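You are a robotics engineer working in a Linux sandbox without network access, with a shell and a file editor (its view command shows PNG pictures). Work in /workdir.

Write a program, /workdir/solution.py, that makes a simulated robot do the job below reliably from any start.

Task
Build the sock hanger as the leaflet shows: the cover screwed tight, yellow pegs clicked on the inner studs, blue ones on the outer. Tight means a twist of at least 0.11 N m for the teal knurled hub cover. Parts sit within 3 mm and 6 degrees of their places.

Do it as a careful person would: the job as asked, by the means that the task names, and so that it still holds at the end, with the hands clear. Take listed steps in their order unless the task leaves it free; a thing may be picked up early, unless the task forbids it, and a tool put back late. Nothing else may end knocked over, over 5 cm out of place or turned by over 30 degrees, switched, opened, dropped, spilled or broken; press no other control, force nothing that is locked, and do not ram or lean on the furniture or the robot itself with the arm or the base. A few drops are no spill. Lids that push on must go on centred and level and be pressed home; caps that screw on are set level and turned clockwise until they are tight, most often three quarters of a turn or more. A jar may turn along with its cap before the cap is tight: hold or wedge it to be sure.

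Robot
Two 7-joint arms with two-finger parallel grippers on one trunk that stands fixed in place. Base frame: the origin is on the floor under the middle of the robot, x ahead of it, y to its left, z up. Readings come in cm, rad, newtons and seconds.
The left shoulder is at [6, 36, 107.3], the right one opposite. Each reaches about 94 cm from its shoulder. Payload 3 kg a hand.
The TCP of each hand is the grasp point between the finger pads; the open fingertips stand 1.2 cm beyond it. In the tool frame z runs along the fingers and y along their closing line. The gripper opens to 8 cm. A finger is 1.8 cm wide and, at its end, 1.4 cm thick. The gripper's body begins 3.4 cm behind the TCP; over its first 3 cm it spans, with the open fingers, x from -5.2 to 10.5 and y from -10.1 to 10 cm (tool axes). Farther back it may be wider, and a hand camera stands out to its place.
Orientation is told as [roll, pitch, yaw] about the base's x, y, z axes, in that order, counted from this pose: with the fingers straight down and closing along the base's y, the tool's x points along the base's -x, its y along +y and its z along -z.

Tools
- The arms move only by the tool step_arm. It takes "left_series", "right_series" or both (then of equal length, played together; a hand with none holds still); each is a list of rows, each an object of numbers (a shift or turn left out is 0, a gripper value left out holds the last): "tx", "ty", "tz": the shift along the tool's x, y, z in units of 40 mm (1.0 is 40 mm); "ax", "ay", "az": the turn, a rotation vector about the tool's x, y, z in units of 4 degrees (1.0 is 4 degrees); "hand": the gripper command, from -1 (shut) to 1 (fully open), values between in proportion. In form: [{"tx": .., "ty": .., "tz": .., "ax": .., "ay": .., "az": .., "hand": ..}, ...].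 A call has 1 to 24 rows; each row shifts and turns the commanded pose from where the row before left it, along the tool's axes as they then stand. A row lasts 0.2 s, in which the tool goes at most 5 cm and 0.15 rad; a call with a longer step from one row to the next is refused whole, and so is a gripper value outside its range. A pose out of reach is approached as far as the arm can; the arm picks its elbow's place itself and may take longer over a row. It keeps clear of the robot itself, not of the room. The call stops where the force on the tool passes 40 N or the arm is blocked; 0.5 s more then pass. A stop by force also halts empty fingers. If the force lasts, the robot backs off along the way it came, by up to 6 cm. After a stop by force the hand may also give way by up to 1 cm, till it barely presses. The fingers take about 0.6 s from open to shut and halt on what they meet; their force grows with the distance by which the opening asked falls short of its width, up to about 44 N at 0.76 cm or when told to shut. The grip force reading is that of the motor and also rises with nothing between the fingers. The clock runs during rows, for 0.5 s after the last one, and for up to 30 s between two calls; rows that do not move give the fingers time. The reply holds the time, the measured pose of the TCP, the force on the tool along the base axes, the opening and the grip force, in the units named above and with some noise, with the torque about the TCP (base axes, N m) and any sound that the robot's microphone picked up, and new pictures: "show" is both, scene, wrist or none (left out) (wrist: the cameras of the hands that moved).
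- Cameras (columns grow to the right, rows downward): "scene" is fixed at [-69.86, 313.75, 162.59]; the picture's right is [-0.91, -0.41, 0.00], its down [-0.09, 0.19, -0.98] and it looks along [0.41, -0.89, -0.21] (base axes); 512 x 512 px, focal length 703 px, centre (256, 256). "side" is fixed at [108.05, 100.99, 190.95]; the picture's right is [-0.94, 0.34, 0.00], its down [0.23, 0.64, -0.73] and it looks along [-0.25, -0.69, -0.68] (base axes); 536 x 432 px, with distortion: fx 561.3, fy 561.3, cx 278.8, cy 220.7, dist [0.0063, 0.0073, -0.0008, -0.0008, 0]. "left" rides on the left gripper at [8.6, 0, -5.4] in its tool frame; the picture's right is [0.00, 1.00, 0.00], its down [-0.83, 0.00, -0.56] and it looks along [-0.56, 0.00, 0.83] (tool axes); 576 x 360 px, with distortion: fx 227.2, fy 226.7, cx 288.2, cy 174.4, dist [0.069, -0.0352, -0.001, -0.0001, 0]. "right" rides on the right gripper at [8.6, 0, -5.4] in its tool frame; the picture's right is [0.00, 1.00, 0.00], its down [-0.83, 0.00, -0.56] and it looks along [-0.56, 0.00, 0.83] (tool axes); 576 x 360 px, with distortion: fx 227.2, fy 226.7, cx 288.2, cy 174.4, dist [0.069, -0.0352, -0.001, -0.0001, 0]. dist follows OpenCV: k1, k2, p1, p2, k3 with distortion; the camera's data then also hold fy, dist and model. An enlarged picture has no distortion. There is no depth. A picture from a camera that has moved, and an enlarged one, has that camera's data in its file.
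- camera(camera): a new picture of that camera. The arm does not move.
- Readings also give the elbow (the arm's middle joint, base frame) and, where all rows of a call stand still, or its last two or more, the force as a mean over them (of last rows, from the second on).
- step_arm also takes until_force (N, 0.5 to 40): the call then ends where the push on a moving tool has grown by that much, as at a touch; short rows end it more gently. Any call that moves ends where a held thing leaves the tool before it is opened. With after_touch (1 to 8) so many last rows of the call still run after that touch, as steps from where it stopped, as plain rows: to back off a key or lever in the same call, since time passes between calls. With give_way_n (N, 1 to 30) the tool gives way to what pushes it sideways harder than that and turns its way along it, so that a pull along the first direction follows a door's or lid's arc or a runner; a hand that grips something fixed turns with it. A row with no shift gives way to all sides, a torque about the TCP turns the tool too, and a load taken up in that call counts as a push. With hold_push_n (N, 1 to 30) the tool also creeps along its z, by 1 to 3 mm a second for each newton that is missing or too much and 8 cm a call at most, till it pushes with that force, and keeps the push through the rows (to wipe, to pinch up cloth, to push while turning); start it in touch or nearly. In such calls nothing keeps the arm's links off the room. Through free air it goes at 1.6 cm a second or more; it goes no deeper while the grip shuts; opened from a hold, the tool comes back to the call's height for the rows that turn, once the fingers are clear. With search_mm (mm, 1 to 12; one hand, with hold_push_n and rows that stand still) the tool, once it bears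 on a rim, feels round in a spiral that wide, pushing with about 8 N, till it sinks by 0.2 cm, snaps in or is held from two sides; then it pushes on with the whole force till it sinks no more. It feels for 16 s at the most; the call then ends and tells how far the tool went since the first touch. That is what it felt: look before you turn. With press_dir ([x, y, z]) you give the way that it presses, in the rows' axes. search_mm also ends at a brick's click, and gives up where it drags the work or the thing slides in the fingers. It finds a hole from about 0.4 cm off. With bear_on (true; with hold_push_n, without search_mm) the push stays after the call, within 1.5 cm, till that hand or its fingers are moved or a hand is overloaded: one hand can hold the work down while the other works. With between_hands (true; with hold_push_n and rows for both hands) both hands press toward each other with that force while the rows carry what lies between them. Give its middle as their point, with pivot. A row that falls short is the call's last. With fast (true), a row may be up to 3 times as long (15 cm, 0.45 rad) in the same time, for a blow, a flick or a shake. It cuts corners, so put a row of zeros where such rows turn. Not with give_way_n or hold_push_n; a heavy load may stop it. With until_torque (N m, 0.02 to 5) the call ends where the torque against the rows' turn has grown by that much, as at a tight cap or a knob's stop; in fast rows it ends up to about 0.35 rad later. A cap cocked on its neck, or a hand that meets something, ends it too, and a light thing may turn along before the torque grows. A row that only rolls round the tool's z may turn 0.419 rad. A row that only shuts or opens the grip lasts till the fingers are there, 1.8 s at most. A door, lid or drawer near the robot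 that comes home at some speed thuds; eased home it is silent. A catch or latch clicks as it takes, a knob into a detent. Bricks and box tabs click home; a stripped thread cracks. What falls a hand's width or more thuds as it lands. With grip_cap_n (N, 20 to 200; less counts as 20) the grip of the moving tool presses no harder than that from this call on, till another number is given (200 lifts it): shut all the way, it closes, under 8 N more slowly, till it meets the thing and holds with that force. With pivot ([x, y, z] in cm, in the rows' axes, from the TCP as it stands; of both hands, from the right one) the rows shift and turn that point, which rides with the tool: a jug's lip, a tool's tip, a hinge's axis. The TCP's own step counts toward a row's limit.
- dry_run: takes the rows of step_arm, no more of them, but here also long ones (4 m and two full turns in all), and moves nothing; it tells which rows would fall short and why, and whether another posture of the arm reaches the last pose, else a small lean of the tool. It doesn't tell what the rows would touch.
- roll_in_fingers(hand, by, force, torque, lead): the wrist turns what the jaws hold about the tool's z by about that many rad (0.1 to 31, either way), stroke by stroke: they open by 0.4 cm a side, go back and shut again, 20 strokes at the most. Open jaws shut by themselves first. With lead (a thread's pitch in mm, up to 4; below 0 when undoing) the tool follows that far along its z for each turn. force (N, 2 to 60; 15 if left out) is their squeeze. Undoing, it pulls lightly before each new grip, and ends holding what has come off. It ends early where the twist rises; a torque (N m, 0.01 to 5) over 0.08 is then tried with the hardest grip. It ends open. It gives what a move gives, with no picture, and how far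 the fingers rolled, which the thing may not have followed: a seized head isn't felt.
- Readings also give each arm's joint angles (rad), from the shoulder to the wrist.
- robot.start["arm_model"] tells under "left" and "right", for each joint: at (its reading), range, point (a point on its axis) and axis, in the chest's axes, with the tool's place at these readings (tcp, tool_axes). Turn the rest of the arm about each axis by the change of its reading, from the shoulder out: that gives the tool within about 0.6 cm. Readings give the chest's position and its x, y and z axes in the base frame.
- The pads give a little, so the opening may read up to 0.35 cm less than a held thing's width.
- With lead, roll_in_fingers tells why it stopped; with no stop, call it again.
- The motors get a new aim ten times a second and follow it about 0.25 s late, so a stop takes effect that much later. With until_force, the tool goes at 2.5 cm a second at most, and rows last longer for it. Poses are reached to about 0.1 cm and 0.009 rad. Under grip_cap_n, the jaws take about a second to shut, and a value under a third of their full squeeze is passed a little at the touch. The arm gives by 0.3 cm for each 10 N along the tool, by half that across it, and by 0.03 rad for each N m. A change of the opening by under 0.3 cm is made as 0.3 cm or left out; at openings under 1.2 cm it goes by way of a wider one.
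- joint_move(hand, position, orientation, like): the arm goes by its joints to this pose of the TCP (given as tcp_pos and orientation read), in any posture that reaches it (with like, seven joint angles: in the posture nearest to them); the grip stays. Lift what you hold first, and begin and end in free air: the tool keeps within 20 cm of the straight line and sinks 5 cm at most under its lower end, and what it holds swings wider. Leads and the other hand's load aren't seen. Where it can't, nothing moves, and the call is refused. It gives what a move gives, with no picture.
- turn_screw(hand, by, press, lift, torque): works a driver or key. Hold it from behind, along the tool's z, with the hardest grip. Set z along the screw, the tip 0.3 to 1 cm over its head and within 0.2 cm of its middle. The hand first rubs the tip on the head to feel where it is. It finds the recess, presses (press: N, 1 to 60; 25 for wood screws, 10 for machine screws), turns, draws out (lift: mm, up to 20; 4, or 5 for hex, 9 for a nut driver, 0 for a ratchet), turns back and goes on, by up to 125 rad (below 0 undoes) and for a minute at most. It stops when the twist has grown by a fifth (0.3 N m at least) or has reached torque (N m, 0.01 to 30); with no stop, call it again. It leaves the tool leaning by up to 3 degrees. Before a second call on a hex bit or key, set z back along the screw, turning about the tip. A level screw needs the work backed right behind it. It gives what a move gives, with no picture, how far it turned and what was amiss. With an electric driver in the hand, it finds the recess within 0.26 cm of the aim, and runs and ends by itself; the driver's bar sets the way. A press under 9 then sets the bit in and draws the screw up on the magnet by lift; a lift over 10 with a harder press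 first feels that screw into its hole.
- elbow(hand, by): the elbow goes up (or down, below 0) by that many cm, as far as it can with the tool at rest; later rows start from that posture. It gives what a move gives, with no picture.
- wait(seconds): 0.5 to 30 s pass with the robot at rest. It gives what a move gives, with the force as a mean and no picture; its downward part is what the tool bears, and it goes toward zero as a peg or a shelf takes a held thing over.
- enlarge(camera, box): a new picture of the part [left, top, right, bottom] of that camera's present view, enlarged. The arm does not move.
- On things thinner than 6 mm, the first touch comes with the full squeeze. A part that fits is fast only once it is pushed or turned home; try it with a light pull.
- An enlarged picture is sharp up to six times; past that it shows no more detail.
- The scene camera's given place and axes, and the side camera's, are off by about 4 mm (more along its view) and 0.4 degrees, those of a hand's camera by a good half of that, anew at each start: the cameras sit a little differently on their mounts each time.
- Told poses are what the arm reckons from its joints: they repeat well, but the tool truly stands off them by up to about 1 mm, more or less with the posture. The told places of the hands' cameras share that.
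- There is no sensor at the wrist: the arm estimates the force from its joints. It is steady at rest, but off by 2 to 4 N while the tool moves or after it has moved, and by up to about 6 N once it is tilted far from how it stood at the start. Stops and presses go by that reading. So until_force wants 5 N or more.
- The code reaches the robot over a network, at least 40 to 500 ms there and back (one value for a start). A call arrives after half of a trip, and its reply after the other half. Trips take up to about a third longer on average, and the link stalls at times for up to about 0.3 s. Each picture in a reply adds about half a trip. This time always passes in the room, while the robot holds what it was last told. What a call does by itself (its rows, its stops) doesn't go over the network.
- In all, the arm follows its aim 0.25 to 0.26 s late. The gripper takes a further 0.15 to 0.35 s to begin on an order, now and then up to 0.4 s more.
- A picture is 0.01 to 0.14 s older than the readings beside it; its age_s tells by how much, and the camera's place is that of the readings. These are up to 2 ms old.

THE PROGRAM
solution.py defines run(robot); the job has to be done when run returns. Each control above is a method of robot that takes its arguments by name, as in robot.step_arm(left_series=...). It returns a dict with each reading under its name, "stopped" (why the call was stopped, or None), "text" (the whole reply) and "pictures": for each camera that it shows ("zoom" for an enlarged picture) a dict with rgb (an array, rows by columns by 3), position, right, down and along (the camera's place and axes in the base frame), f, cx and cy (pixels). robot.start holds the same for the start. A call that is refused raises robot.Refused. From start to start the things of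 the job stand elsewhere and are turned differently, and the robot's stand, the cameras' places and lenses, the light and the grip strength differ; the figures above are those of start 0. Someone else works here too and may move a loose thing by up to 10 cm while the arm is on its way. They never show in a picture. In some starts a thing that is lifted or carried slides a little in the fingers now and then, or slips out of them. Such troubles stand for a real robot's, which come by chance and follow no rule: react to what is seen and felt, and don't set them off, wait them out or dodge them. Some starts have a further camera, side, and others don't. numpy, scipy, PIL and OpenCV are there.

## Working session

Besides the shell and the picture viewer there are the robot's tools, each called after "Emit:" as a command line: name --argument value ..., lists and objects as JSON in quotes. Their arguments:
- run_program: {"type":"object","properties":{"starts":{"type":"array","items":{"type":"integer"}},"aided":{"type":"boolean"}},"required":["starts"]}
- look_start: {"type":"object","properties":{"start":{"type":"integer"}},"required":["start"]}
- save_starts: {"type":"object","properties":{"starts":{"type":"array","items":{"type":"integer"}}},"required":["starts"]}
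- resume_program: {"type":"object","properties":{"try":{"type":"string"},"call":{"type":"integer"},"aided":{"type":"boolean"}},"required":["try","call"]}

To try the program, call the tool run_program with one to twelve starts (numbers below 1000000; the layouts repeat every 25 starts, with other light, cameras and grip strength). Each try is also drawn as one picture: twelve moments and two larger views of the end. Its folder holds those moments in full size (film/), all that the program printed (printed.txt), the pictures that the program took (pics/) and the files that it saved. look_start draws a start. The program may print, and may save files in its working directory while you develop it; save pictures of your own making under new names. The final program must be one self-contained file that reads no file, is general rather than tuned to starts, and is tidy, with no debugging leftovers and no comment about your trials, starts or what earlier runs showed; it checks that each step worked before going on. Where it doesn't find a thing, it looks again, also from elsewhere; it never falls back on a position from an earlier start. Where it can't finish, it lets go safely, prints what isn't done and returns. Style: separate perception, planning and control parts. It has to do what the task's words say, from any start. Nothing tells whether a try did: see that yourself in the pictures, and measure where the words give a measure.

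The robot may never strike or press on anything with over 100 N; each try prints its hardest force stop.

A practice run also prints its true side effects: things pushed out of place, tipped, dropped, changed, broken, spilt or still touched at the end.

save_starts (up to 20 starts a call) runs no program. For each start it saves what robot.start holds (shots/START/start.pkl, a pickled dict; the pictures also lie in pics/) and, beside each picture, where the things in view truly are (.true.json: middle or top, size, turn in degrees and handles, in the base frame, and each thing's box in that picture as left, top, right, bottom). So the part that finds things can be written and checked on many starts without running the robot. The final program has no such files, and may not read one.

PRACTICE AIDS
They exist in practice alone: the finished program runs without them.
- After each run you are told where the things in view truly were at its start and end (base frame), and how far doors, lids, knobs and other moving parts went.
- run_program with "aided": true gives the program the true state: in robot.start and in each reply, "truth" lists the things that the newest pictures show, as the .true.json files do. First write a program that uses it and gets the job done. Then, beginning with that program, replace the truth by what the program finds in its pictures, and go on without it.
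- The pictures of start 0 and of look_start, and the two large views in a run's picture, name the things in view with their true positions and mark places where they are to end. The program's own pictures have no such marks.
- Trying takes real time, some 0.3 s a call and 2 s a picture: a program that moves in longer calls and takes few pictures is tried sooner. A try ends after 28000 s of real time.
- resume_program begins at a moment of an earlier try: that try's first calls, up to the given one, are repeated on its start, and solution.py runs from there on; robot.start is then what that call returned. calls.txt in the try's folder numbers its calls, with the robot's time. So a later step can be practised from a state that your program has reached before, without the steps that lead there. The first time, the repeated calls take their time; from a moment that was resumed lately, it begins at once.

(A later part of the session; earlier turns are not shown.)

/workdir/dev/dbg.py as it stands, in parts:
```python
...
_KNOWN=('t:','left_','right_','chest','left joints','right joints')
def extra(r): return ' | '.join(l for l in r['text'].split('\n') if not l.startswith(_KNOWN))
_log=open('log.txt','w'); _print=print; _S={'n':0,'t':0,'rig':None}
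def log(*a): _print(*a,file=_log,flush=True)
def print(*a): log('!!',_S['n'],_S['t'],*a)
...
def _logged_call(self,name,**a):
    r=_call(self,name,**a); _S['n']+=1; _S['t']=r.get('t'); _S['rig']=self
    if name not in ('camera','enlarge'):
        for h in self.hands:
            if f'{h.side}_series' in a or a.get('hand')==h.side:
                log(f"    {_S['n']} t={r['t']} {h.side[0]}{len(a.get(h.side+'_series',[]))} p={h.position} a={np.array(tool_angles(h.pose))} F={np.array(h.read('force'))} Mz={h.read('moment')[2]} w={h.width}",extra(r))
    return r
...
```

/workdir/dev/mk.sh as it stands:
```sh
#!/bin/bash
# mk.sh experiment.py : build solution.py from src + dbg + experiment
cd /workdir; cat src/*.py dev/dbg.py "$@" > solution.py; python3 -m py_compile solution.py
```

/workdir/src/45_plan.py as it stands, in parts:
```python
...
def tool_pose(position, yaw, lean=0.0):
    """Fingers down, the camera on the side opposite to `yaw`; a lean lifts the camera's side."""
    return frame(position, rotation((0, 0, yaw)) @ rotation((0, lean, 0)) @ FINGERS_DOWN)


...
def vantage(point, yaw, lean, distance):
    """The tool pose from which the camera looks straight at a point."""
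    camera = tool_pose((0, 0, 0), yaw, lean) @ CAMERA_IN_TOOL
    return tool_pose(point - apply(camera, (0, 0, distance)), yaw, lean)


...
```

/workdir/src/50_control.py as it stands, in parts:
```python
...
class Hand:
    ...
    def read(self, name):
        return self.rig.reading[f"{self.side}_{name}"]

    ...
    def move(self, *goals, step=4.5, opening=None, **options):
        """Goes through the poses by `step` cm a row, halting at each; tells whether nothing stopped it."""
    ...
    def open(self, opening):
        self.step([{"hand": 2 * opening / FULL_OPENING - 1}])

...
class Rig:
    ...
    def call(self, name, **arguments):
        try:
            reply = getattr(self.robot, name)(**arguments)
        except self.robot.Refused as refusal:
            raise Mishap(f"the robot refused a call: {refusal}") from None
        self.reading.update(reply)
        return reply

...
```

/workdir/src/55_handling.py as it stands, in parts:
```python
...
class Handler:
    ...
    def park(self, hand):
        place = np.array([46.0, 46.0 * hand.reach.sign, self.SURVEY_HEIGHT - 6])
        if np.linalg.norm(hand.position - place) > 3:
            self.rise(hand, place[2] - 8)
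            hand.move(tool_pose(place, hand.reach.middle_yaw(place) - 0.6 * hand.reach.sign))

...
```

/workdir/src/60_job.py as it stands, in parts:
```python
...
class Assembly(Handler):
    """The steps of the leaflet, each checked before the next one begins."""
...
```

View /workdir/m0.png

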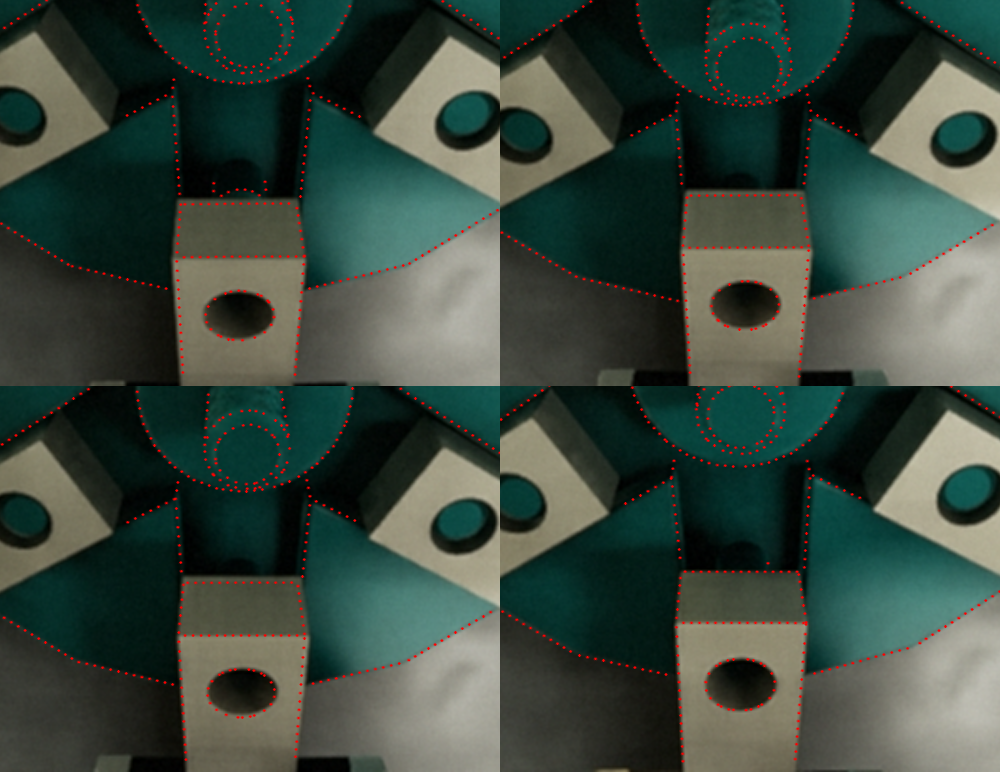

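```bash
cd /workdir; grep -B6 -A12 "is not where it was" runs/018_start203/log.txt | cut -c1-250; sed -n 7,9p runs/018_start203/log.txt; ls runs/018_start203/*.jpg; grep -A22 "does not get tight" runs/018_start203/log.txt | cut -c1-200
```

```text
  FIT 48 rest hub s=0.83 n=629 at=[ 69.34   6.81  74.04 -30.06] d=[ 0.03 -0.    0.03  0.    0.   -0.16]
  SEAT 48 arm 5 s=0.90 [-0.02  0.01 -0.01 -0.03  0.03 -0.04]
> fit_arm 48 t=None
> take 48 t=None  
    49 t=93.0 l7 p=[66.99 28.72 81.12] a=[-1.65  0.  ] F=[1.8 0.3 0.5] Mz=0.1 w=2.44 
  FIT 50 rest arm s=0.12 n=345 at=[ 66.33  32.25  74.01 -93.14] d=[ 0.   -0.91 -0.    0.    0.    1.42]
!! 50 None Starting over from what is done: the arm part is not where it was.
> recover 50 t=None
> take_stock 50 t=None
    51 t=95.7 l5 p=[66.99 28.77 93.96] a=[-1.65  0.  ] F=[ 1.  -0.6  0.2] Mz=0.16 w=2.44 
    52 t=98.7 l12 p=[57.91 21.13 98.73] a=[-3.14  0.6 ] F=[2.2 2.5 2.2] Mz=-0.08 w=7.97 
    54 t=100.5 l5 p=[77.94 20.84 98.69] a=[-3.14  0.6 ] F=[0.9 1.  1.7] Mz=0.08 w=7.97 
    56 t=104.3 r15 p=[ 57.95 -20.97  98.78] a=[-3.14  0.6 ] F=[ 0.7 -1.4 -3.3] Mz=-0.02 w=7.97 
    58 t=106.3 r5 p=[ 77.98 -21.18  98.57] a=[3.14 0.6 ] F=[ 0.5 -2.5 -1. ] Mz=-0.11 w=7.97 
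  STOCK table 74.01 hub [ 69.25   6.89  74.01 -30.62] board [ 79.44 -22.31  74.01  69.59] edge 51.8 backdrop 100.2
    c[ 59.7 -22.2   0. ] a[ 75.   31.  -89.9] a[ 93.   25.2 -68.3] a[ 65.2  33.8 -95.3] a[ 71.6  29.3 -93.3] a[ 85.6  26.6 -75.5] b[ 82.  -31.3  69.6] y[ 76.8 -29.3  69.6] b[ 71.7 -27.4  69.6] y[ 83.7 -26.6  69.6] b[ 78.6 -24.7  69.6] y[ 73.4 -22.7  
> fit_arm 59 t=None
> take 59 t=None  
    60 t=112.0 r15 p=[ 45.93 -45.86 102.12] a=[ 1.14 -0.  ] F=[-0.8 -0.4 -2. ] Mz=-0.16 w=7.97 
--
> fit_arm 135 t=None
> set_aside 135 t=None arm 
> take 135 t=None  
    136 t=218.4 l24 p=[79.89 14.64 80.36] a=[-0.56  0.18] F=[-0.2 -0.9 -0.3] Mz=0.21 w=2.12 left hand out of reach, approached as far as the arm can: row 9 (row 9: the arm is stretched; short by 0.8 cm and 0.122 rad)
    137 t=220.1 l4 p=[76.65 15.37 79.78] a=[-1.09  0.31] F=[ 1.4 -1.2  0.7] Mz=0.08 w=2.12 
  FIT 138 rest arm s=0.52 n=305 at=[ 90.74  30.59  74.   -67.86] d=[ 0.03 -0.12 -0.01  0.    0.    0.46]
!! 138 None Starting over from what is done: the arm part is not where it was.
> recover 138 t=None
> take_stock 138 t=None
    139 t=222.0 l5 p=[76.63 15.51 94.04] a=[-1.09  0.31] F=[ 0.9 -1.4  0.2] Mz=0.14 w=2.12 
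    140 t=225.8 l16 p=[57.96 20.95 98.72] a=[3.14 0.61] F=[ 2.9 -0.1  1.5] Mz=0.17 w=7.95 
    142 t=227.6 l5 p=[77.99 21.06 98.49] a=[-3.14  0.59] F=[1.1 0.2 1.6] Mz=0.05 w=7.95 
    144 t=231.5 r15 p=[ 58.09 -21.04  98.74] a=[-3.14  0.6 ] F=[ 0.3 -2.5 -0.8] Mz=0.08 w=7.97 
    146 t=233.3 r5 p=[ 77.92 -20.98  98.78] a=[3.14 0.6 ] F=[-0.1  0.1  0.4] Mz=-0.12 w=7.97 
  STOCK table 74.01 hub [ 69.28   6.83  74.01 -28.86] board [ 79.44 -22.31  74.01  69.63] edge 51.4 backdrop 100.2
    c[ 59.7 -22.2   0. ] a[ 93.   25.2 -68.3] b[ 82.  -31.3  69.6] y[ 76.8 -29.3  69.6] b[ 71.7 -27.4  69.6] y[ 83.7 -26.6  69.6] b[ 78.6 -24.7  69.6] y[ 73.4 -22.7  69.6] y[ 85.5 -21.9  69.6] y[ 80.3 -20.   69.6] b[ 75.2 -18.1  69.6] b[ 87.2 -17.2  
> site_hub 147 t=None
> move_hanger 147 t=None 
> take 147 t=None  
  STOCK table 73.73 hub [ 63.89  -0.39  73.73 -28.04] board [ 79.6  -22.3   73.73  69.75] edge 49.3 backdrop 101.0
    c[ 59.9 -22.2   0. ] a[ 75.   31.  -90.2] a[ 93.1  25.2 -68.3] a[ 66.8  26.3 -94.6] a[ 85.7  26.6 -75.4] a[ 71.7  29.3 -93.2] a[ 59.3  22.8 -68. ] b[ 82.2 -31.2  69.7] y[ 77.  -29.3  69.7] b[ 71.8 -27.4  69.7] y[ 83.9 -26.6  69.7] b[ 78.7 -24.6  69.7] y[ 73.6 -22.7  69.7] y[ 85.6 -21.9  69.7] y[ 80.5 -20.   69.7] b[ 75.3 -18.1  69.7] b[ 87.4 -17.2  69.7] b[ 82.2 -15.3  69.7] y[ 77.  -13.4  69.7]
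> site_hub 8 t=None
runs/018_start203/ov0050_arm.jpg
runs/018_start203/ov0138_arm.jpg
runs/018_start203/ov0197_screwed.jpg
runs/018_start203/ov0206_screwed.jpg
runs/018_start203/ov0215_screwed.jpg
runs/018_start203/ov0224_screwed.jpg
runs/018_start203/ov0232_screwed.jpg
runs/018_start203/ov0240_screwed.jpg
runs/018_start203/ov0248_screwed.jpg
runs/018_start203/ov0256_screwed.jpg
runs/018_start203/ov0264_screwed.jpg
runs/018_start203/ov0272_screwed.jpg
runs/018_start203/ov0280_screwed.jpg
runs/018_start203/ov0288_screwed.jpg
runs/018_start203/ov0336_hub.jpg
runs/018_start203/ov0375_hub.jpg
runs/018_start203/ov0388_hub.jpg
runs/018_start203/ov0414_hub.jpg
runs/018_start203/ov0453_hub.jpg
!! 294 547.2 Starting over from what is done: the cover does not get tight.
> recover 294 t=547.2
> take_stock 294 t=547.2
    295 t=549.0 r6 p=[71.44  8.94 93.98] a=[1.31 0.  ] F=[-0.6  0.  -1.5] Mz=-0.24 w=4.55 
    296 t=552.6 l15 p=[58.   21.04 98.77] a=[3.14 0.6 ] F=[1.8 1.5 2.2] Mz=0.06 w=8.0 
    298 t=553.6 l5 p=[61.13 20.98 98.68] a=[-3.14  0.6 ] F=[1.9 1.5 2.1] Mz=-0.04 w=8.0 left hand out of reach, approached as far as the arm can: row 1 (row 1: the arm would meet the other arm; short 
    300 t=557.4 r14 p=[ 58.   -21.08  98.57] a=[-3.14  0.6 ] F=[-0.9 -0.2 -1.9] Mz=-0.06 w=7.95 
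    302 t=559.3 r5 p=[ 77.95 -21.03  98.69] a=[3.14 0.59] F=[ 0.  -0.9 -0.6] Mz=0.03 w=7.95 
    304 t=565.2 r15 p=[ 45.81 -45.81 101.87] a=[ 1.13 -0.  ] F=[ 0.7  0.3 -0.2] Mz=0.0 w=7.95 
    305 t=567.5 l5 p=[55.97 41.94 98.75] a=[-3.14  0.6 ] F=[2.5 0.2 1.4] Mz=0.03 w=8.0 
    307 t=571.0 l4 p=[71.82 42.03 98.74] a=[3.14 0.6 ] F=[2.6 0.2 2.6] Mz=0.05 w=8.0 
    309 t=574.4 l9 p=[66.12  4.17 98.69] a=[-3.14  0.6 ] F=[2.3 0.1 3.1] Mz=0.24 w=8.0 
    311 t=579.1 l15 p=[ 45.89  45.83 102.06] a=[-1.14  0.  ] F=[1.3 0.7 0.8] Mz=0.14 w=8.0 
    312 t=583.1 r16 p=[ 55.96 -42.01  98.62] a=[-3.14  0.6 ] F=[-0.6 -1.7 -0.4] Mz=0.06 w=7.95 
    314 t=586.4 r4 p=[ 71.92 -42.    98.63] a=[3.14 0.6 ] F=[ 0.4 -0.1 -0.1] Mz=-0.07 w=7.95 
    316 t=589.0 r9 p=[65.9  -3.97 98.87] a=[-3.14  0.6 ] F=[-0.3 -1.2 -0.6] Mz=0.09 w=7.95 
  STOCK table 74.01 hub [ 71.85   9.32  74.01 -13.77] board [ 79.45 -22.27  74.01  69.61] edge 51.8 backdrop 100.2
    b[ 82.  -31.2  69.6] y[ 76.8 -29.3  69.6] b[ 71.7 -27.4  69.6] y[ 83.7 -26.5  69.6] b[ 78.6 -24.6  69.6] y[ 73.4 -22.7  69.6] y[ 85.5 -21.8  69.6] y[ 80.3 -19.9  69.6] b[ 75.2 -18.   69.6] b[ 87.2
> site_hub 317 t=None
> move_hanger 317 t=None 
> take 317 t=None  
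    318 t=594.2 r5 p=[69.38  3.62 89.99] a=[3.01 0.33] F=[-0.4  0.1  0.8] Mz=-0.11 w=4.55 right hand out of reach, approached as far as the arm can: row 3 (row 3: joint 1 at its end (1 is at the shoul
  FIT 319 rest hub s=0.77 n=305 at=[ 71.77   9.34  74.01 -13.07] d=[-0.08 -0.01  0.    0.    0.    0.71]
```

```bash
cd /workdir; grep -hE "out of reach|stopped" runs/018_start*/log.txt | cut -c1-520 | head -20; python3 - <<'E'
import pickle,numpy as np
d=pickle.load(open('shots/0/start.pkl','rb'))
for s in ('left','right'):
    m=d['arm_model'][s]
    for k,v in m.items(): print(s,k,np.round(np.array(v),3).tolist())
E
```

```text
    136 t=218.4 l24 p=[79.89 14.64 80.36] a=[-0.56  0.18] F=[-0.2 -0.9 -0.3] Mz=0.21 w=2.12 left hand out of reach, approached as far as the arm can: row 9 (row 9: the arm is stretched; short by 0.8 cm and 0.122 rad)
    298 t=553.6 l5 p=[61.13 20.98 98.68] a=[-3.14  0.6 ] F=[1.9 1.5 2.1] Mz=-0.04 w=8.0 left hand out of reach, approached as far as the arm can: row 1 (row 1: the arm would meet the other arm; short by 0.8 cm and 0.0 rad)
    318 t=594.2 r5 p=[69.38  3.62 89.99] a=[3.01 0.33] F=[-0.4  0.1  0.8] Mz=-0.11 w=4.55 right hand out of reach, approached as far as the arm can: row 3 (row 3: joint 1 at its end (1 is at the shoulder); short by 0.7 cm and 0.017 rad)
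    320 t=595.6 r11 p=[69.37  3.44 89.82] a=[3.01 0.33] F=[ 0.9  0.  -0.8] Mz=-0.04 w=4.55 right hand out of reach, approached as far as the arm can: row 1 (row 1: joint 1 at its end (1 is at the shoulder); short by 1.4 cm and 0.017 rad)
    321 t=596.6 r24 p=[69.4   3.63 89.39] a=[3.01 0.33] F=[ 0.5  0.1 -0.2] Mz=0.02 w=4.55 right hand out of reach, approached as far as the arm can: row 2 (row 2: joint 1 at its end (1 is at the shoulder); short by 0.6 cm and 0.0 rad)
    328 t=607.0 l5 p=[67.31 20.43 98.61] a=[3.09 0.61] F=[2.6 1.1 2.8] Mz=0.05 w=8.0 stops so far: 1, the hardest at 40 N | stopped in row 4 (right hand): the force on the tool passed its limit at 40 N (the readings are from after the stop) (hand on the other arm); the commanded pose is now the measured one
    335 t=620.3 r10 p=[73.77 -0.24 88.36] a=[2.99 0.28] F=[-0.4 -1.  -0.6] Mz=-0.13 w=4.6 right hand out of reach, approached as far as the arm can: row 6 (row 6: joint 1 at its end (1 is at the shoulder); short by 2.2 cm and 0.035 rad) | stops so far: 1, the hardest at 40 N
    337 t=621.7 r12 p=[73.66 -0.26 88.28] a=[2.99 0.28] F=[-0.4  0.1 -0.9] Mz=-0.14 w=4.6 right hand out of reach, approached as far as the arm can: row 1 (row 1: joint 1 at its end (1 is at the shoulder); short by 1.4 cm and 0.017 rad) | stops so far: 1, the hardest at 40 N
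    338 t=622.9 r2 p=[73.8  -0.46 93.1 ] a=[2.98 0.28] F=[ 0.7 -1.3 -0.8] Mz=-0.16 w=4.6 right hand out of reach, approached as far as the arm can: row 2 (row 2: joint 1 at its end (1 is at the shoulder); short by 1.0 cm and 0.0 rad) | stops so far: 1, the hardest at 40 N
    348 t=641.3 r10 p=[73.8  -0.26 88.4 ] a=[3.   0.28] F=[ 1.6 -1.9 -1.9] Mz=0.02 w=4.6 right hand out of reach, approached as far as the arm can: row 6 (row 6: joint 1 at its end (1 is at the shoulder); short by 2.2 cm and 0.035 rad) | stops so far: 1, the hardest at 40 N
    350 t=642.8 r12 p=[73.77 -0.2  88.29] a=[3.   0.28] F=[ 0.7 -1.5 -2.1] Mz=0.02 w=4.6 right hand out of reach, approached as far as the arm can: row 1 (row 1: joint 1 at its end (1 is at the shoulder); short by 1.4 cm and 0.017 rad) | stops so far: 1, the hardest at 40 N
    351 t=643.9 r2 p=[73.83 -0.3  92.23] a=[3.   0.28] F=[-0.3  0.  -0.7] Mz=-0.2 w=4.6 right hand out of reach, approached as far as the arm can: row 2 (row 2: joint 1 at its end (1 is at the shoulder); short by 1.8 cm and 0.0 rad) | stops so far: 1, the hardest at 40 N
    361 t=662.7 r10 p=[73.68  0.   88.41] a=[3.   0.28] F=[-0.8  0.4 -1.4] Mz=-0.19 w=4.6 right hand out of reach, approached as far as the arm can: row 6 (row 6: joint 1 at its end (1 is at the shoulder); short by 2.2 cm and 0.035 rad) | stops so far: 1, the hardest at 40 N
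    363 t=664.1 r12 p=[73.69 -0.22 88.47] a=[3.   0.28] F=[ 1.  -1.  -1.2] Mz=-0.16 w=4.6 right hand out of reach, approached as far as the arm can: row 1 (row 1: joint 1 at its end (1 is at the shoulder); short by 1.4 cm and 0.017 rad) | stops so far: 1, the hardest at 40 N
    364 t=665.3 r2 p=[73.8  -0.36 93.  ] a=[2.99 0.28] F=[-0.4  2.2 -1.4] Mz=-0.23 w=4.6 right hand out of reach, approached as far as the arm can: row 2 (row 2: joint 1 at its end (1 is at the shoulder); short by 0.9 cm and 0.0 rad) | stops so far: 1, the hardest at 40 N
    374 t=683.1 r10 p=[73.81 -0.25 88.36] a=[2.98 0.28] F=[-0.7 -1.1 -1.4] Mz=-0.06 w=4.6 right hand out of reach, approached as far as the arm can: row 6 (row 6: joint 1 at its end (1 is at the shoulder); short by 2.3 cm and 0.035 rad) | stops so far: 1, the hardest at 40 N
    376 t=684.5 r12 p=[73.76 -0.21 88.22] a=[2.98 0.28] F=[-0.4 -0.7 -1.7] Mz=-0.05 w=4.6 right hand out of reach, approached as far as the arm can: row 1 (row 1: joint 1 at its end (1 is at the shoulder); short by 1.4 cm and 0.017 rad) | stops so far: 1, the hardest at 40 N
    377 t=685.7 r2 p=[73.76 -0.33 93.06] a=[2.98 0.28] F=[ 0.2 -1.1 -1.6] Mz=0.05 w=4.6 right hand out of reach, approached as far as the arm can: row 2 (row 2: joint 1 at its end (1 is at the shoulder); short by 1.0 cm and 0.0 rad) | stops so far: 1, the hardest at 40 N
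    387 t=704.9 r10 p=[73.83 -0.29 88.34] a=[2.99 0.28] F=[ 0.3 -0.1 -1.4] Mz=-0.23 w=4.6 right hand out of reach, approached as far as the arm can: row 6 (row 6: joint 1 at its end (1 is at the shoulder); short by 2.3 cm and 0.035 rad) | stops so far: 1, the hardest at 40 N
    389 t=706.4 r12 p=[73.84 -0.24 88.37] a=[2.99 0.28] F=[-0.8  0.9 -1.6] Mz=-0.32 w=4.6 right hand out of reach, approached as far as the arm can: row 1 (row 1: joint 1 at its end (1 is at the shoulder); short by 1.4 cm and 0.017 rad) | stops so far: 1, the hardest at 40 N
left at [0.365, -0.091, 0.09, 2.309, 0.01, 0.923, 0.45]
left range [[-2.862, 2.862], [-1.728, 1.728], [-2.862, 2.862], [0.105, 3.037], [-2.862, 2.862], [-0.576, 3.124], [-3.648, 2.077]]
left point [[6.0, 36.0, 0.0], [6.0, 36.0, 0.0], [3.31, 37.03, 31.47], [10.69, 33.41, 32.22], [42.73, 17.89, 15.64], [42.73, 17.89, 15.64], [50.67, 14.07, 4.94]]
left axis [[0.0, 0.0, -1.0], [0.357, 0.934, 0.0], [0.085, -0.032, -0.996], [0.439, 0.898, 0.008], [-0.719, 0.346, 0.603], [0.434, 0.901, -0.0], [-0.0, 0.0, 1.0]]Traceback (most recent call last):
    return bound(*args, **kwds)
numpy._core._exceptions._UFuncOutputCastingError: Cannot cast ufunc 'multiply' output from dtype('float64') to dtype('bool') with casting rule 'same_kind'

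During handling of the above exception, another exception occurred:

Traceback (most recent call last):
  File "<stdin>", line 5, in <module>
numpy._core._exceptions._UFuncOutputCastingError: Cannot cast ufunc 'multiply' output from dtype('float64') to dtype('bool') with casting rule 'same_kind'
```

```bash
cd /workdir; grep -m2 -B22 -A3 "refused a call" runs/018_start212/log.txt | cut -c1-200
```

```text
    243 t=435.4 l5 p=[75.98 10.04 98.77] a=[-3.14  0.6 ] F=[ 0.  -0.9  0.2] Mz=-0.04 w=8.0 
    245 t=439.2 l15 p=[ 46.    46.02 101.85] a=[-1.14 -0.01] F=[ 1.4 -1.5  0.6] Mz=-0.1 w=8.0 
    246 t=442.9 r15 p=[ 50.17 -14.04  98.65] a=[3.14 0.6 ] F=[ 0.4 -1.3  1.6] Mz=-0.02 w=8.0 
    248 t=445.3 r6 p=[ 67.99 -29.99  98.66] a=[3.14 0.6 ] F=[ 0.2  0.3 -0.2] Mz=-0.17 w=8.0 
    250 t=447.1 r5 p=[75.87 -9.99 98.79] a=[3.14 0.6 ] F=[1.9 0.2 0.9] Mz=-0.28 w=8.0 
  STOCK table 74.11 hub [  67.83   10.6    74.11 -125.99] board [ 77.6  -17.14  74.11  93.91] edge 51.8 backdrop 98.0
    b[ 83.6 -24.3  93.9] y[ 78.1 -24.6  93.9] b[ 72.6 -25.   93.9] y[ 83.3 -19.3  93.9] b[ 77.8 -19.6  93.9] y[ 72.3 -20.   93.9] y[ 82.9 -14.3  93.9] y[ 77.4 -14.6  93.9] b[ 71.9 -15.   93.9] b[82.6 
> fit_peg 251 t=None yellow
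> take 251 t=None  
    252 t=453.5 r5 p=[ 72.29 -19.96  85.06] a=[-3.07 -0.  ] F=[3.1 0.5 0.7] Mz=-0.03 w=2.67 
  FIT 253 rest peg s=0.93 n=510 at=[ 72.29 -19.99  74.91  93.68] d=[ 0.02 -0.01  0.    0.19 -0.04 -0.23]
    254 t=457.1 r5 p=[ 72.36 -19.91  79.66] a=[-3.08 -0.  ] F=[0.  0.1 0.6] Mz=0.13 w=2.67 
    255 t=458.3 r1 p=[ 72.36 -19.93  79.66] a=[-3.08 -0.  ] F=[0.2 0.  0.3] Mz=0.12 w=1.66 
  TOOK yellow right spoke 1 grip [0.   0.   4.7  1.57 0.  ] goal [ 71.41   2.56  75.51 114.01] cost 0.03
    256 t=461.1 r14 p=[71.54 -2.24 86.9 ] a=[-2.8 -0. ] F=[ 1.6 -0.2 -0.3] Mz=0.14 w=1.66 right hand out of reach, approached as far as the arm can: row 10 (row 10: joint 1 at its end (1 is at the sho
  FIT 257 held peg s=0.89 n=338 at=[ 71.44  -2.34  82.   109.35] d=[ 0.06  0.12 -0.19  0.18  0.43 -0.42]
  FIT 257 rest arm s=0.87 n=207 at=[ 68.91   7.92  74.11 -61.07] d=[-0.21 -0.1  -0.    0.    0.    4.92]
    258 t=462.3 r5 p=[71.65 -2.36 86.98] a=[-2.8  0. ] F=[ 2.  -0.6 -0.2] Mz=0.1 w=1.66 right hand out of reach, approached as far as the arm can: row 1 (row 1: joint 1 at its end (1 is at the shoulde
    259 t=463.2 r12 p=[71.59 -2.26 86.88] a=[-2.8  0. ] F=[ 2.4 -0.4 -1.2] Mz=0.12 w=1.66 right hand out of reach, approached as far as the arm can: row 1 (row 1: joint 1 at its end (1 is at the shoul
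    260 t=464.0 r12 p=[71.6  -2.27 86.75] a=[-2.8  0. ] F=[ 3.  -0.3  0. ] Mz=0.12 w=1.66 right hand out of reach, approached as far as the arm can: row 1 (row 1: joint 1 at its end (1 is at the shoul
    261 t=464.9 r12 p=[71.6  -2.26 86.64] a=[-2.8  0. ] F=[2.4 0.1 0.4] Mz=0.12 w=1.66 right hand out of reach, approached as far as the arm can: row 1 (row 1: joint 1 at its end (1 is at the shoulder
    262 t=465.8 r12 p=[71.6  -2.26 86.65] a=[-2.8  0. ] F=[2.4 0.  0.3] Mz=0.11 w=1.66 right hand out of reach, approached as far as the arm can: row 1 (row 1: joint 1 at its end (1 is at the shoulder
!! 262 465.8 Starting over from what is done: the robot refused a call: the rows must be a list of 1 to 24 entries.
> recover 262 t=465.8
> take_stock 262 t=465.8
    263 t=467.2 r3 p=[71.62 -2.36 91.7 ] a=[-2.81  0.01] F=[ 1.1 -0.3  1. ] Mz=0.01 w=1.65 right hand out of reach, approached as far as the arm can: row 3 (row 3: joint 1 at its end (1 is at the shou
--
    b[ 83.4 -24.2  93.8] y[ 77.9 -24.5  93.8] b[ 72.5 -24.9  93.8] y[ 83.1 -19.2  93.8] b[ 77.6 -19.6  93.8] y[ 82.8 -14.2  93.8] y[ 77.3 -14.6  93.8] b[ 71.8 -14.9  93.8] b[82.4 -9.2 93.8] b[76.9 -9.
    272 t=483.2 l15 p=[ 46.01  46.02 102.  ] a=[-1.14 -0.  ] F=[ 2.7 -1.4  1.4] Mz=0.1 w=8.0 
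> put_down 272 t=483.2 right 
    273 t=485.9 r9 p=[ 66.6  -20.86  79.9 ] a=[-3.07  0.  ] F=[ 0.7 -0.5  0.8] Mz=0.1 w=1.63 
    274 t=487.1 r3 p=[ 66.71 -21.1   79.01] a=[-3.07  0.  ] F=[ 0.1 -0.9  0.9] Mz=0.14 w=1.63 
    275 t=488.2 r1 p=[ 66.63 -21.1   79.04] a=[-3.07  0.  ] F=[ 1.3 -1.6  0.1] Mz=0.07 w=2.73 
    276 t=489.2 r2 p=[ 66.66 -21.14  82.49] a=[-3.07  0.  ] F=[1. 0. 1.] Mz=-0.15 w=2.73 
> fit_peg 276 t=489.2 yellow
> take 276 t=489.2  
    277 t=490.6 r3 p=[ 66.55 -20.99  84.3 ] a=[-3.08 -0.  ] F=[ 0.4 -1.2  2.5] Mz=-0.03 w=2.73 
  FIT 278 rest peg s=0.97 n=511 at=[ 66.52 -21.03  74.12  93.59] d=[-0.03 -0.02  0.    0.13 -0.03 -0.09]
    279 t=494.1 r6 p=[ 66.45 -21.02  78.86] a=[-3.08 -0.  ] F=[ 1.1 -0.8  0.7] Mz=0.15 w=2.73 
    280 t=495.4 r1 p=[ 66.44 -21.01  78.9 ] a=[-3.08 -0.  ] F=[-0.2 -0.7 -0.3] Mz=0.19 w=1.66 
  TOOK yellow right spoke 1 grip [0.   0.   4.7  1.57 0.  ] goal [ 71.49   2.7   75.51 114.13] cost 0.01
    281 t=498.2 r14 p=[70.56 -1.29 87.02] a=[-2.78  0.  ] F=[ 2.2 -0.6  0.4] Mz=-0.07 w=1.63 right hand out of reach, approached as far as the arm can: row 10 (row 10: joint 1 at its end (1 is at the 
  FIT 282 held peg s=0.91 n=327 at=[ 70.69  -1.41  81.98 111.05] d=[-0.03  0.05 -0.2   0.33  1.15  0.02]
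  FIT 282 rest arm s=0.87 n=211 at=[ 68.89   7.96  74.11 -61.03] d=[-0.16 -0.22 -0.    0.    0.    4.84]
    283 t=499.5 r5 p=[70.64 -1.45 86.98] a=[-2.78  0.  ] F=[ 2.1 -0.6  0.3] Mz=-0.07 w=1.63 right hand out of reach, approached as far as the arm can: row 1 (row 1: joint 1 at its end (1 is at the sho
    284 t=500.3 r11 p=[70.67 -1.42 86.79] a=[-2.78  0.  ] F=[ 1.4 -0.1 -0.5] Mz=-0.06 w=1.63 right hand out of reach, approached as far as the arm can: row 1 (row 1: joint 1 at its end (1 is at the sh
    285 t=501.3 r11 p=[70.69 -1.43 86.73] a=[-2.78  0.  ] F=[ 2.1 -0.3 -0.5] Mz=-0.01 w=1.63 right hand out of reach, approached as far as the arm can: row 1 (row 1: joint 1 at its end (1 is at the sh
    286 t=502.1 r11 p=[70.69 -1.45 86.62] a=[-2.78  0.  ] F=[1.9 0.  0.2] Mz=0.04 w=1.63 right hand out of reach, approached as far as the arm can: row 1 (row 1: joint 1 at its end (1 is at the should
    287 t=503.0 r11 p=[70.78 -1.37 86.51] a=[-2.78  0.  ] F=[1.5 0.4 0. ] Mz=0.08 w=1.63 right hand out of reach, approached as far as the arm can: row 1 (row 1: joint 1 at its end (1 is at the should
!! 287 503.0 Starting over from what is done: the robot refused a call: the rows must be a list of 1 to 24 entries.
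> recover 287 t=503.0
> take_stock 287 t=503.0
    288 t=504.4 r3 p=[70.85 -1.65 91.53] a=[-2.78  0.  ] F=[ 0.4 -1.6 -0.7] Mz=-0.02 w=1.63 right hand out of reach, approached as far as the arm can: row 3 (row 3: joint 1 at its end (1 is at the sho
```

```bash
cd /workdir; grep -A1 STOCK runs/018_start212/log.txt | head -9 | cut -c1-420; sed -n '/SCREWED 214/,/fit_peg 251/p' runs/018_start212/log.txt | cut -c1-200 | head -30
```

```text
  STOCK table 73.81 hub [ 68.49   3.2   73.81 -19.43] board [ 77.48 -17.22  73.81  93.72] edge 51.8 backdrop 95.80000000000001
    c[ 62.3 -22.7   0. ] a[  64.4   21.8 -104. ] a[ 71.   29.5 -86.3] a[ 80.9  22.  -87.4] a[ 57.4  30.4 -83.3] a[ 77.1  29.2 -86. ] a[ 87.7  31.1 -68.5] b[ 83.5 -24.3  93.7] y[ 78.  -24.7  93.7] b[ 72.5 -25.1  93.7] y[ 83.1 -19.4  93.7] b[ 77.6 -19.7  93.7] y[ 72.2 -20.1  93.7] y[ 82.8 -14.4  93.7] y[ 77.3 -14.7  93.7] b[ 71.8 -15.1  93.7] b[82.5 -9.4 93.7] b[77.  -9.7 93.7] y[ 71.5 -10.1  93.7]
--
  STOCK table 74.11 hub [ 67.5   10.05  74.11 -31.66] board [ 77.66 -17.21  74.11  93.75] edge 52.0 backdrop 95.80000000000001
    c[ 62.4 -22.7   0. ] b[ 83.6 -24.3  93.8] y[ 78.2 -24.7  93.8] b[ 72.7 -25.1  93.8] y[ 83.3 -19.3  93.8] b[ 77.8 -19.7  93.8] y[ 72.3 -20.1  93.8] y[ 83.  -14.4  93.8] y[ 77.5 -14.7  93.8] b[ 72.  -15.1  93.8] b[82.7 -9.4 93.8] b[77.2 -9.7 93.8] y[ 71.7 -10.1  93.8]
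--
  STOCK table 74.11 hub [  67.83   10.6    74.11 -125.99] board [ 77.6  -17.14  74.11  93.91] edge 51.8 backdrop 98.0
    b[ 83.6 -24.3  93.9] y[ 78.1 -24.6  93.9] b[ 72.6 -25.   93.9] y[ 83.3 -19.3  93.9] b[ 77.8 -19.6  93.9] y[ 72.3 -20.   93.9] y[ 82.9 -14.3  93.9] y[ 77.4 -14.6  93.9] b[ 71.9 -15.   93.9] b[82.6 -9.3 93.9] b[77.1 -9.7 93.9] y[ 71.6 -10.   93.9]
--
  SCREWED 214 cover [67.73 10.7  75.57] hub [67.74 10.67 74.1  -3.8 ] h 1.477
> take_stock 214 t=None
    215 t=382.9 r5 p=[67.51 10.49 93.96] a=[-2.3 -0. ] F=[ 1.1 -1.3 -1.4] Mz=0.07 w=4.62 
    216 t=386.5 l15 p=[58.01 20.96 98.76] a=[-3.14  0.6 ] F=[0.  0.9 0.2] Mz=0.03 w=8.0 
    218 t=387.7 l5 p=[58.49 20.93 98.66] a=[3.13 0.6 ] F=[-11.6   0.    2.9] Mz=-0.48 w=8.0 left hand out of reach, approached as far as the arm can: row 1 (row 1: the arm would meet the other arm; sh
    220 t=390.2 r8 p=[ 58.2  -21.01  98.58] a=[-3.12  0.6 ] F=[ 1.1 -0.7  0.2] Mz=-0.17 w=8.0 
    222 t=392.1 r5 p=[ 77.98 -20.92  98.79] a=[3.14 0.6 ] F=[ 1.5 -0.3  1.1] Mz=-0.26 w=8.0 
    224 t=397.0 r15 p=[ 46.   -45.97 101.92] a=[ 1.14 -0.  ] F=[ 1.  0. -2.] Mz=-0.09 w=8.0 
    225 t=399.4 l5 p=[56.04 41.91 98.75] a=[3.14 0.6 ] F=[ 0.2 -0.8 -1.1] Mz=0.05 w=8.0 
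    227 t=402.3 l4 p=[71.88 42.06 98.62] a=[3.14 0.6 ] F=[ 0.5 -1.9 -1.2] Mz=0.12 w=8.0 
    229 t=405.7 l9 p=[65.96  4.13 98.75] a=[-3.14  0.6 ] F=[ 0.5 -2.3 -0.6] Mz=0.09 w=8.0 
    231 t=409.6 l15 p=[ 45.96  45.95 101.97] a=[-1.14 -0.  ] F=[ 2.8 -1.4  1.5] Mz=-0.19 w=8.0 
    232 t=413.5 r15 p=[ 55.92 -42.    98.68] a=[-3.14  0.61] F=[ 0.3 -0.4  0.6] Mz=-0.04 w=8.0 
    234 t=417.1 r4 p=[ 71.95 -42.    98.61] a=[3.14 0.59] F=[0.6 0.5 1.7] Mz=-0.08 w=8.0 
    236 t=419.8 r9 p=[65.93 -3.93 98.81] a=[-3.14  0.6 ] F=[ 0.1 -1.6  0.2] Mz=-0.11 w=8.0 
    238 t=426.8 r15 p=[ 45.85 -46.01 101.81] a=[ 1.14 -0.01] F=[0.3 0.7 1.6] Mz=-0.04 w=8.0 
    239 t=430.6 l15 p=[50.04 13.93 98.73] a=[3.14 0.59] F=[ 0.7 -0.1 -0.1] Mz=0.07 w=8.0 
    241 t=433.5 l6 p=[67.9  29.97 98.71] a=[-3.14  0.6 ] F=[ 1.4 -1.1 -0.9] Mz=0.04 w=8.0 
    243 t=435.4 l5 p=[75.98 10.04 98.77] a=[-3.14  0.6 ] F=[ 0.  -0.9  0.2] Mz=-0.04 w=8.0 
    245 t=439.2 l15 p=[ 46.    46.02 101.85] a=[-1.14 -0.01] F=[ 1.4 -1.5  0.6] Mz=-0.1 w=8.0 
    246 t=442.9 r15 p=[ 50.17 -14.04  98.65] a=[3.14 0.6 ] F=[ 0.4 -1.3  1.6] Mz=-0.02 w=8.0 
    248 t=445.3 r6 p=[ 67.99 -29.99  98.66] a=[3.14 0.6 ] F=[ 0.2  0.3 -0.2] Mz=-0.17 w=8.0 
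    250 t=447.1 r5 p=[75.87 -9.99 98.79] a=[3.14 0.6 ] F=[1.9 0.2 0.9] Mz=-0.28 w=8.0 
  STOCK table 74.11 hub [  67.83   10.6    74.11 -125.99] board [ 77.6  -17.14  74.11  93.91] edge 51.8 backdrop 98.0
    b[ 83.6 -24.3  93.9] y[ 78.1 -24.6  93.9] b[ 72.6 -25.   93.9] y[ 83.3 -19.3  93.9] b[ 77.8 -19.6  93.9] y[ 72.3 -20.   93.9] y[ 82.9 -14.3  93.9] y[ 77.4 -14.6  93.9] b[ 71.9 -15.   93.9] b[82.6 
> fit_peg 251 t=None yellow
```

```bash
cd /workdir; python3 - <<'E'
s=open('dev/dbg.py').read()
s=s.replace("""w={h.width}",extra(r))""","""w={h.width} j={np.array(h.read('joint angles')).round(1)}",extra(r))""")
s=s.replace("""def extra(r): return ' | '.join(l for l in r['text'].split('\\n') if not l.startswith(_KNOWN))""","""def extra(r): return ' | '.join(l for l in r['text'].split('\\n') if not l.startswith(_KNOWN+('stops so far',)))""")
open('dev/dbg.py','w').write(s)
E
cat > dev/e9.py <<'E'
def _run(robot):
    job=Assembly(robot); L,R=job.rig.hands
    job.park(L); job.park(R)
    for x,y in ((62,21),(82,21),None or (0,0),(60,42),(76,42),(70,4),(0,0),(54,14),(72,30),(80,10)):
        if x==0: job.park(R); continue
        R.move(vantage(np.array([x,-y,108.0]),math.pi,0.6,0))
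    R.move(tool_pose((72,-20,90),-3.07)); R.move(tool_pose((71,2,90),-2.8))
    log(robot.dry_run(right_series=[{'tz':1}])['text'])
    p=np.array([56,-60,102.]); az=math.atan2(p[1]+36,p[0]-6)
    r=job.rig.call('joint_move',hand='right',position=p.tolist(),orientation=[0,0,1.0],like=[-az,0.3,0,2,0,0.9,0]); log(r['text'])
    for x,y in ((66,21),(82,21),(0,0),(64,42),(76,42),(70,4),(0,0),(62,14),(72,30),(80,10)):
        if x==0: R.move(tool_pose(p,1.0)); continue
        R.move(vantage(np.array([x,-y,108.0]),math.pi,0.6,0))
    for pos,yaw,lean in (((72,-20,85),-3.07,0),((71,2,85),-2.8,0),((54,2,85),0,0),((54,-20,85),1.5,0),((54,-36,85),1.5,0.3),((54,-36,85),-0.5,0.3),((54,-36,85),3,0.4),((54,-36,85),3,0),((70,-36,85),3,0),((70,5,85),3,0)):
        R.move(tool_pose(pos,yaw,lean))
    r=job.rig.call('elbow',hand='right',by=-5); log(r['text'])
    R.move(tool_pose((60,-30,90),3,0)); R.move(tool_pose((70,5,90),3,0))
    r=job.rig.call('elbow',hand='right',by=15); log(r['text'])
E
dev/mk.sh dev/e9.py
```

```text
(no output)
```

Emit:
run_program --starts '[212]'

```text
start 212: the program ran to its end; ended at 117 s after 42 calls; force stops 0; side effects: none; picture: runs/019_start212/film.png
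truly, at the start (base frame, cm): teal hanger hub middle [73.0, 4.2, 75.3], turned -79.0 degrees; white hanger arm middle [57.3, 30.8, 75.1], turned -83.0 degrees; white hanger arm middle [64.4, 22.1, 75.1], turned -104.0 degrees; white hanger arm middle [71.1, 29.8, 75.1], turned -86.0 degrees; white hanger arm middle [77.0, 29.5, 75.1], turned -86.0 degrees; white hanger arm middle [80.8, 22.2, 75.1], turned -87.0 degrees; white hanger arm middle [87.8, 31.4, 75.1], turned -68.0 degrees; teal knurled hub cover middle [62.5, -22.8, 75.0], turned -86.0 degrees; yellow hanger peg middle [71.6, -10.1, 78.0], turned -86.0 degrees; yellow hanger peg middle [78.2, -24.7, 78.0], turned -86.0 degrees; yellow hanger peg middle [72.3, -20.1, 78.0], turned -86.0 degrees; yellow hanger peg middle [77.5, -14.7, 78.0], turned -86.0 degrees; yellow hanger peg middle [83.0, -14.3, 78.0], turned -86.0 degrees; yellow hanger peg middle [83.3, -19.3, 78.0], turned -86.0 degrees; blue hanger peg middle [72.0, -15.1, 78.0], turned -86.0 degrees; blue hanger peg middle [72.7, -25.1, 78.0], turned -86.0 degrees
truly, at the end (base frame, cm): teal hanger hub middle [73.0, 4.2, 75.3], turned -79.0 degrees; white hanger arm middle [57.3, 30.8, 75.1], turned -83.0 degrees; white hanger arm middle [64.4, 22.1, 75.1], turned -104.0 degrees; white hanger arm middle [71.1, 29.8, 75.1], turned -86.0 degrees; white hanger arm middle [77.0, 29.5, 75.1], turned -86.0 degrees; white hanger arm middle [80.8, 22.2, 75.1], turned -87.0 degrees; white hanger arm middle [87.8, 31.4, 75.1], turned -68.0 degrees; teal knurled hub cover middle [62.5, -22.8, 75.0], turned -86.0 degrees; yellow hanger peg middle [71.6, -10.1, 78.0], turned -86.0 degrees; yellow hanger peg middle [78.2, -24.7, 78.0], turned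 -86.0 degrees; yellow hanger peg middle [72.3, -20.1, 78.0], turned -86.0 degrees; yellow hanger peg middle [77.5, -14.7, 78.0], turned -86.0 degrees; yellow hanger peg middle [83.0, -14.3, 78.0], turned -86.0 degrees; yellow hanger peg middle [83.3, -19.3, 78.0], turned -86.0 degrees; blue hanger peg middle [72.0, -15.1, 78.0], turned -86.0 degrees; blue hanger peg middle [72.7, -25.1, 78.0], turned -86.0 degrees
```

```bash
cd /workdir; cat runs/019*/log.txt | grep -vE "^(left_|chest|right_(f|m|g))" | sed 's/F=.*j=/j=/' | cut -c1-260
```

```text
    1 t=2.4 l9 p=[ 45.98  46.03 102.08] a=[-1.15 -0.  ] j=[ 0.1 -0.4 -0.3  2.6 -0.2  0.9 -1.3] 
    2 t=4.9 r9 p=[ 46.01 -45.96 102.03] a=[1.15 0.  ] j=[ 0.1 -0.4 -0.3  2.6 -0.1  0.9 -1.3] 
    3 t=8.5 r15 p=[ 58.07 -21.06  98.69] a=[3.14 0.6 ] j=[ 0.3 -0.  -0.1  2.5 -1.   0.1 -2. ] 
    4 t=10.2 r5 p=[ 77.91 -21.01  98.66] a=[3.14 0.6 ] j=[ 0.1  0.5  0.1  1.9 -0.5  0.3 -2.5] 
    5 t=13.8 r15 p=[ 46.08 -46.13 102.02] a=[ 1.14 -0.  ] j=[ 0.1 -0.4 -0.3  2.6 -0.1  0.9 -1.3] 
    6 t=17.6 r15 p=[ 55.94 -41.97  98.62] a=[-3.14  0.6 ] j=[ 0.6 -0.2 -0.8  2.7 -0.3 -0.  -3.1] 
    7 t=20.1 r4 p=[ 71.91 -42.04  98.65] a=[-3.14  0.6 ] j=[ 2.4 -0.4 -2.5  2.1 -0.6  0.1 -2.8] 
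    8 t=22.6 r9 p=[66.1  -3.97 98.92] a=[3.14 0.6 ] j=[ 2.7 -0.6 -2.   1.9 -1.4  0.8 -1.7] 
    9 t=26.3 r15 p=[ 46.13 -46.11 101.87] a=[ 1.14 -0.  ] j=[ 0.9 -0.7 -1.1  2.5 -0.7  1.1 -0.8] 
    10 t=29.9 r15 p=[ 49.89 -13.92  98.77] a=[-3.14  0.6 ] j=[ 1.6 -0.4 -1.1  2.6 -1.4  0.5 -1.6] 
    11 t=31.8 r6 p=[ 67.89 -29.97  98.69] a=[-3.14  0.6 ] j=[ 2.  -0.5 -1.9  2.2 -1.4  0.4 -2.1] 
    12 t=33.4 r5 p=[ 75.96 -10.14  98.66] a=[3.14 0.6 ] j=[ 2.7 -0.8 -2.1  1.7 -1.4  0.8 -1.9] 
    13 t=35.1 r5 p=[ 72.07 -19.89  89.96] a=[-3.06  0.  ] j=[ 2.5 -1.  -2.   1.6 -1.   1.2 -2.5] 
    14 t=37.1 r5 p=[71.22 -1.94 89.92] a=[-2.85  0.  ] j=[ 2.9 -1.5 -1.6  1.3 -1.5  1.6 -2.4] right hand out of reach, approached as far as the arm can: row 5 (row 5: joint 1 at its end (1 is at the shoulder); short by 3.9 cm and 0.052 rad)
every row is in reach
    15 t=43.9 r0 p=[ 55.99 -60.   102.  ] a=[1. 0.] j=[-0.7  0.1  0.2  2.1 -0.   1.  -1.4] 
t: 43.9
right_tcp_pos: [55.99, -60.0, 102.0]
right_orientation: [0.0, 0.005, 1.001]
right_joint angles: [-0.656, 0.077, 0.213, 2.114, -0.026, 0.955, -1.429]
right_elbow: [15.3, -41.0, 138.2]
    16 t=47.7 r16 p=[ 61.99 -20.91  98.91] a=[-3.14  0.6 ] j=[-0.4  0.1  0.6  2.4 -1.   0.2 -2. ] 
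    17 t=49.2 r4 p=[ 77.92 -21.14  98.61] a=[-3.14  0.6 ] j=[-0.3  0.6  0.6  1.8 -1.   0.4 -2.2] 
    18 t=53.1 r16 p=[ 55.89 -59.9  101.98] a=[ 1.   -0.01] j=[-0.7  0.1  0.3  2.1 -0.   1.  -1.4] 
    19 t=58.3 r16 p=[ 59.94 -41.96  98.49] a=[-3.14  0.6 ] j=[-1.7  0.4  1.5  2.5 -1.3  0.2 -2.3] 
    20 t=60.3 r3 p=[ 71.92 -42.24  98.72] a=[3.14 0.6 ] j=[-1.2  0.6  1.1  2.1 -1.3  0.4 -2.4] 
    21 t=63.5 r9 p=[66.04 -3.96 98.79] a=[3.14 0.6 ] j=[-0.5  0.6  1.1  1.9 -1.4  0.8 -1.7] 
    22 t=67.4 r16 p=[ 56.05 -60.06 101.97] a=[ 1. -0.] j=[-1.7  0.3  1.3  2.1 -0.3  1.  -1.2] 
    23 t=71.2 r16 p=[ 57.82 -13.95  98.46] a=[-3.14  0.6 ] j=[-1.7 -0.1  2.   2.4 -0.9  0.2 -2. ] 
    24 t=73.7 r5 p=[ 67.91 -29.94  98.74] a=[3.14 0.6 ] j=[-2.5 -0.2  2.6  2.3  0.2  0.  -3.1] 
    25 t=76.1 r5 p=[ 75.98 -10.09  98.74] a=[-3.14  0.6 ] j=[-2.2 -0.6  2.5  1.8  0.2  0.3 -2.8] 
    26 t=78.5 r5 p=[ 71.97 -19.89  84.94] a=[-3.08  0.  ] j=[-2.4 -0.8  2.5  1.7  0.6  0.9 -3.3] 
    27 t=80.9 r5 p=[70.9   1.96 84.97] a=[-2.79 -0.  ] j=[-2.2 -1.   2.6  1.2  0.6  1.1 -3.2] 
    28 t=86.5 r24 p=[54.68  1.99 84.96] a=[ 0.14 -0.  ] j=[-1.5 -1.   2.   1.9  1.1  1.1 -0.1] 
    29 t=88.1 r1 p=[53.93  2.1  84.94] a=[-0. -0.] j=[-1.4 -1.   2.   1.9  1.1  1.1  0. ] 
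    30 t=90.9 r11 p=[ 53.96 -19.97  85.  ] a=[ 1.5  -0.01] j=[-1.6 -0.7  2.   2.3  0.9  0.8 -1.8] 
    31 t=92.4 r4 p=[ 54.07 -36.07  85.12] a=[1.5 0.3] j=[-1.7 -0.8  1.9  2.4  0.8  0.7 -1.9] 
    32 t=96.0 r15 p=[ 53.97 -35.85  84.99] a=[-0.5  0.3] j=[-1.9 -1.   1.8  2.2  1.1  1.4 -0.3] 
    33 t=101.6 r24 p=[ 54.   -36.08  84.98] a=[2.73 0.39] j=[-2.3 -0.3  2.5  2.6  0.6 -0.1 -3.1] 
    34 t=103.2 r2 p=[ 53.99 -36.11  85.  ] a=[3.01 0.4 ] j=[-2.8 -0.2  2.9  2.7  0.1 -0.2 -3. ] 
    35 t=104.4 r3 p=[ 53.98 -35.97  85.02] a=[3.   0.01] j=[-2.7 -0.2  2.7  2.5  0.2  0.5 -3.2] 
    36 t=105.9 r4 p=[ 70.08 -35.97  84.93] a=[ 3.   -0.01] j=[-2.5 -0.7  2.5  1.8  0.6  0.8 -3.4] 
    37 t=108.5 r10 p=[69.95  4.93 85.06] a=[3. 0.] j=[-2.2 -1.1  2.5  1.2  0.6  1.1 -2.7] 
    38 t=110.0 r0 p=[69.95  4.93 85.1 ] a=[3. 0.] j=[-2.  -1.3  2.   1.1  1.1  1.3 -2.8] 
t: 110.0
right_tcp_pos: [69.95, 4.93, 85.1]
right_orientation: [-0.005, 0.003, 3.002]
right_joint angles: [-1.958, -1.304, 2.004, 1.145, 1.14, 1.304, -2.848]
right_elbow: [24.8, -9.78, 112.28]
    39 t=112.5 r9 p=[ 59.91 -30.05  90.06] a=[3.   0.01] j=[-1.7 -1.   1.7  2.2  1.1  1.1 -3.6] 
    40 t=115.1 r9 p=[69.95  5.03 89.73] a=[3. 0.] j=[-2.  -1.2  2.   1.1  1.1  1.4 -2.8] 
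    41 t=117.0 r0 p=[70.1   3.28 87.38] a=[ 2.97 -0.04] j=[-2.3 -1.   2.6  1.2  0.4  1.2 -2.6] right hand out of reach, approached as far as the arm can: row 1
t: 117.0
right_tcp_pos: [70.1, 3.28, 87.38]
right_orientation: [0.037, -0.038, 2.971]
right_joint angles: [-2.272, -0.976, 2.635, 1.164, 0.45, 1.162, -2.616]
right_elbow: [28.61, -15.48, 119.0]
right hand out of reach, approached as far as the arm can: row 1
```

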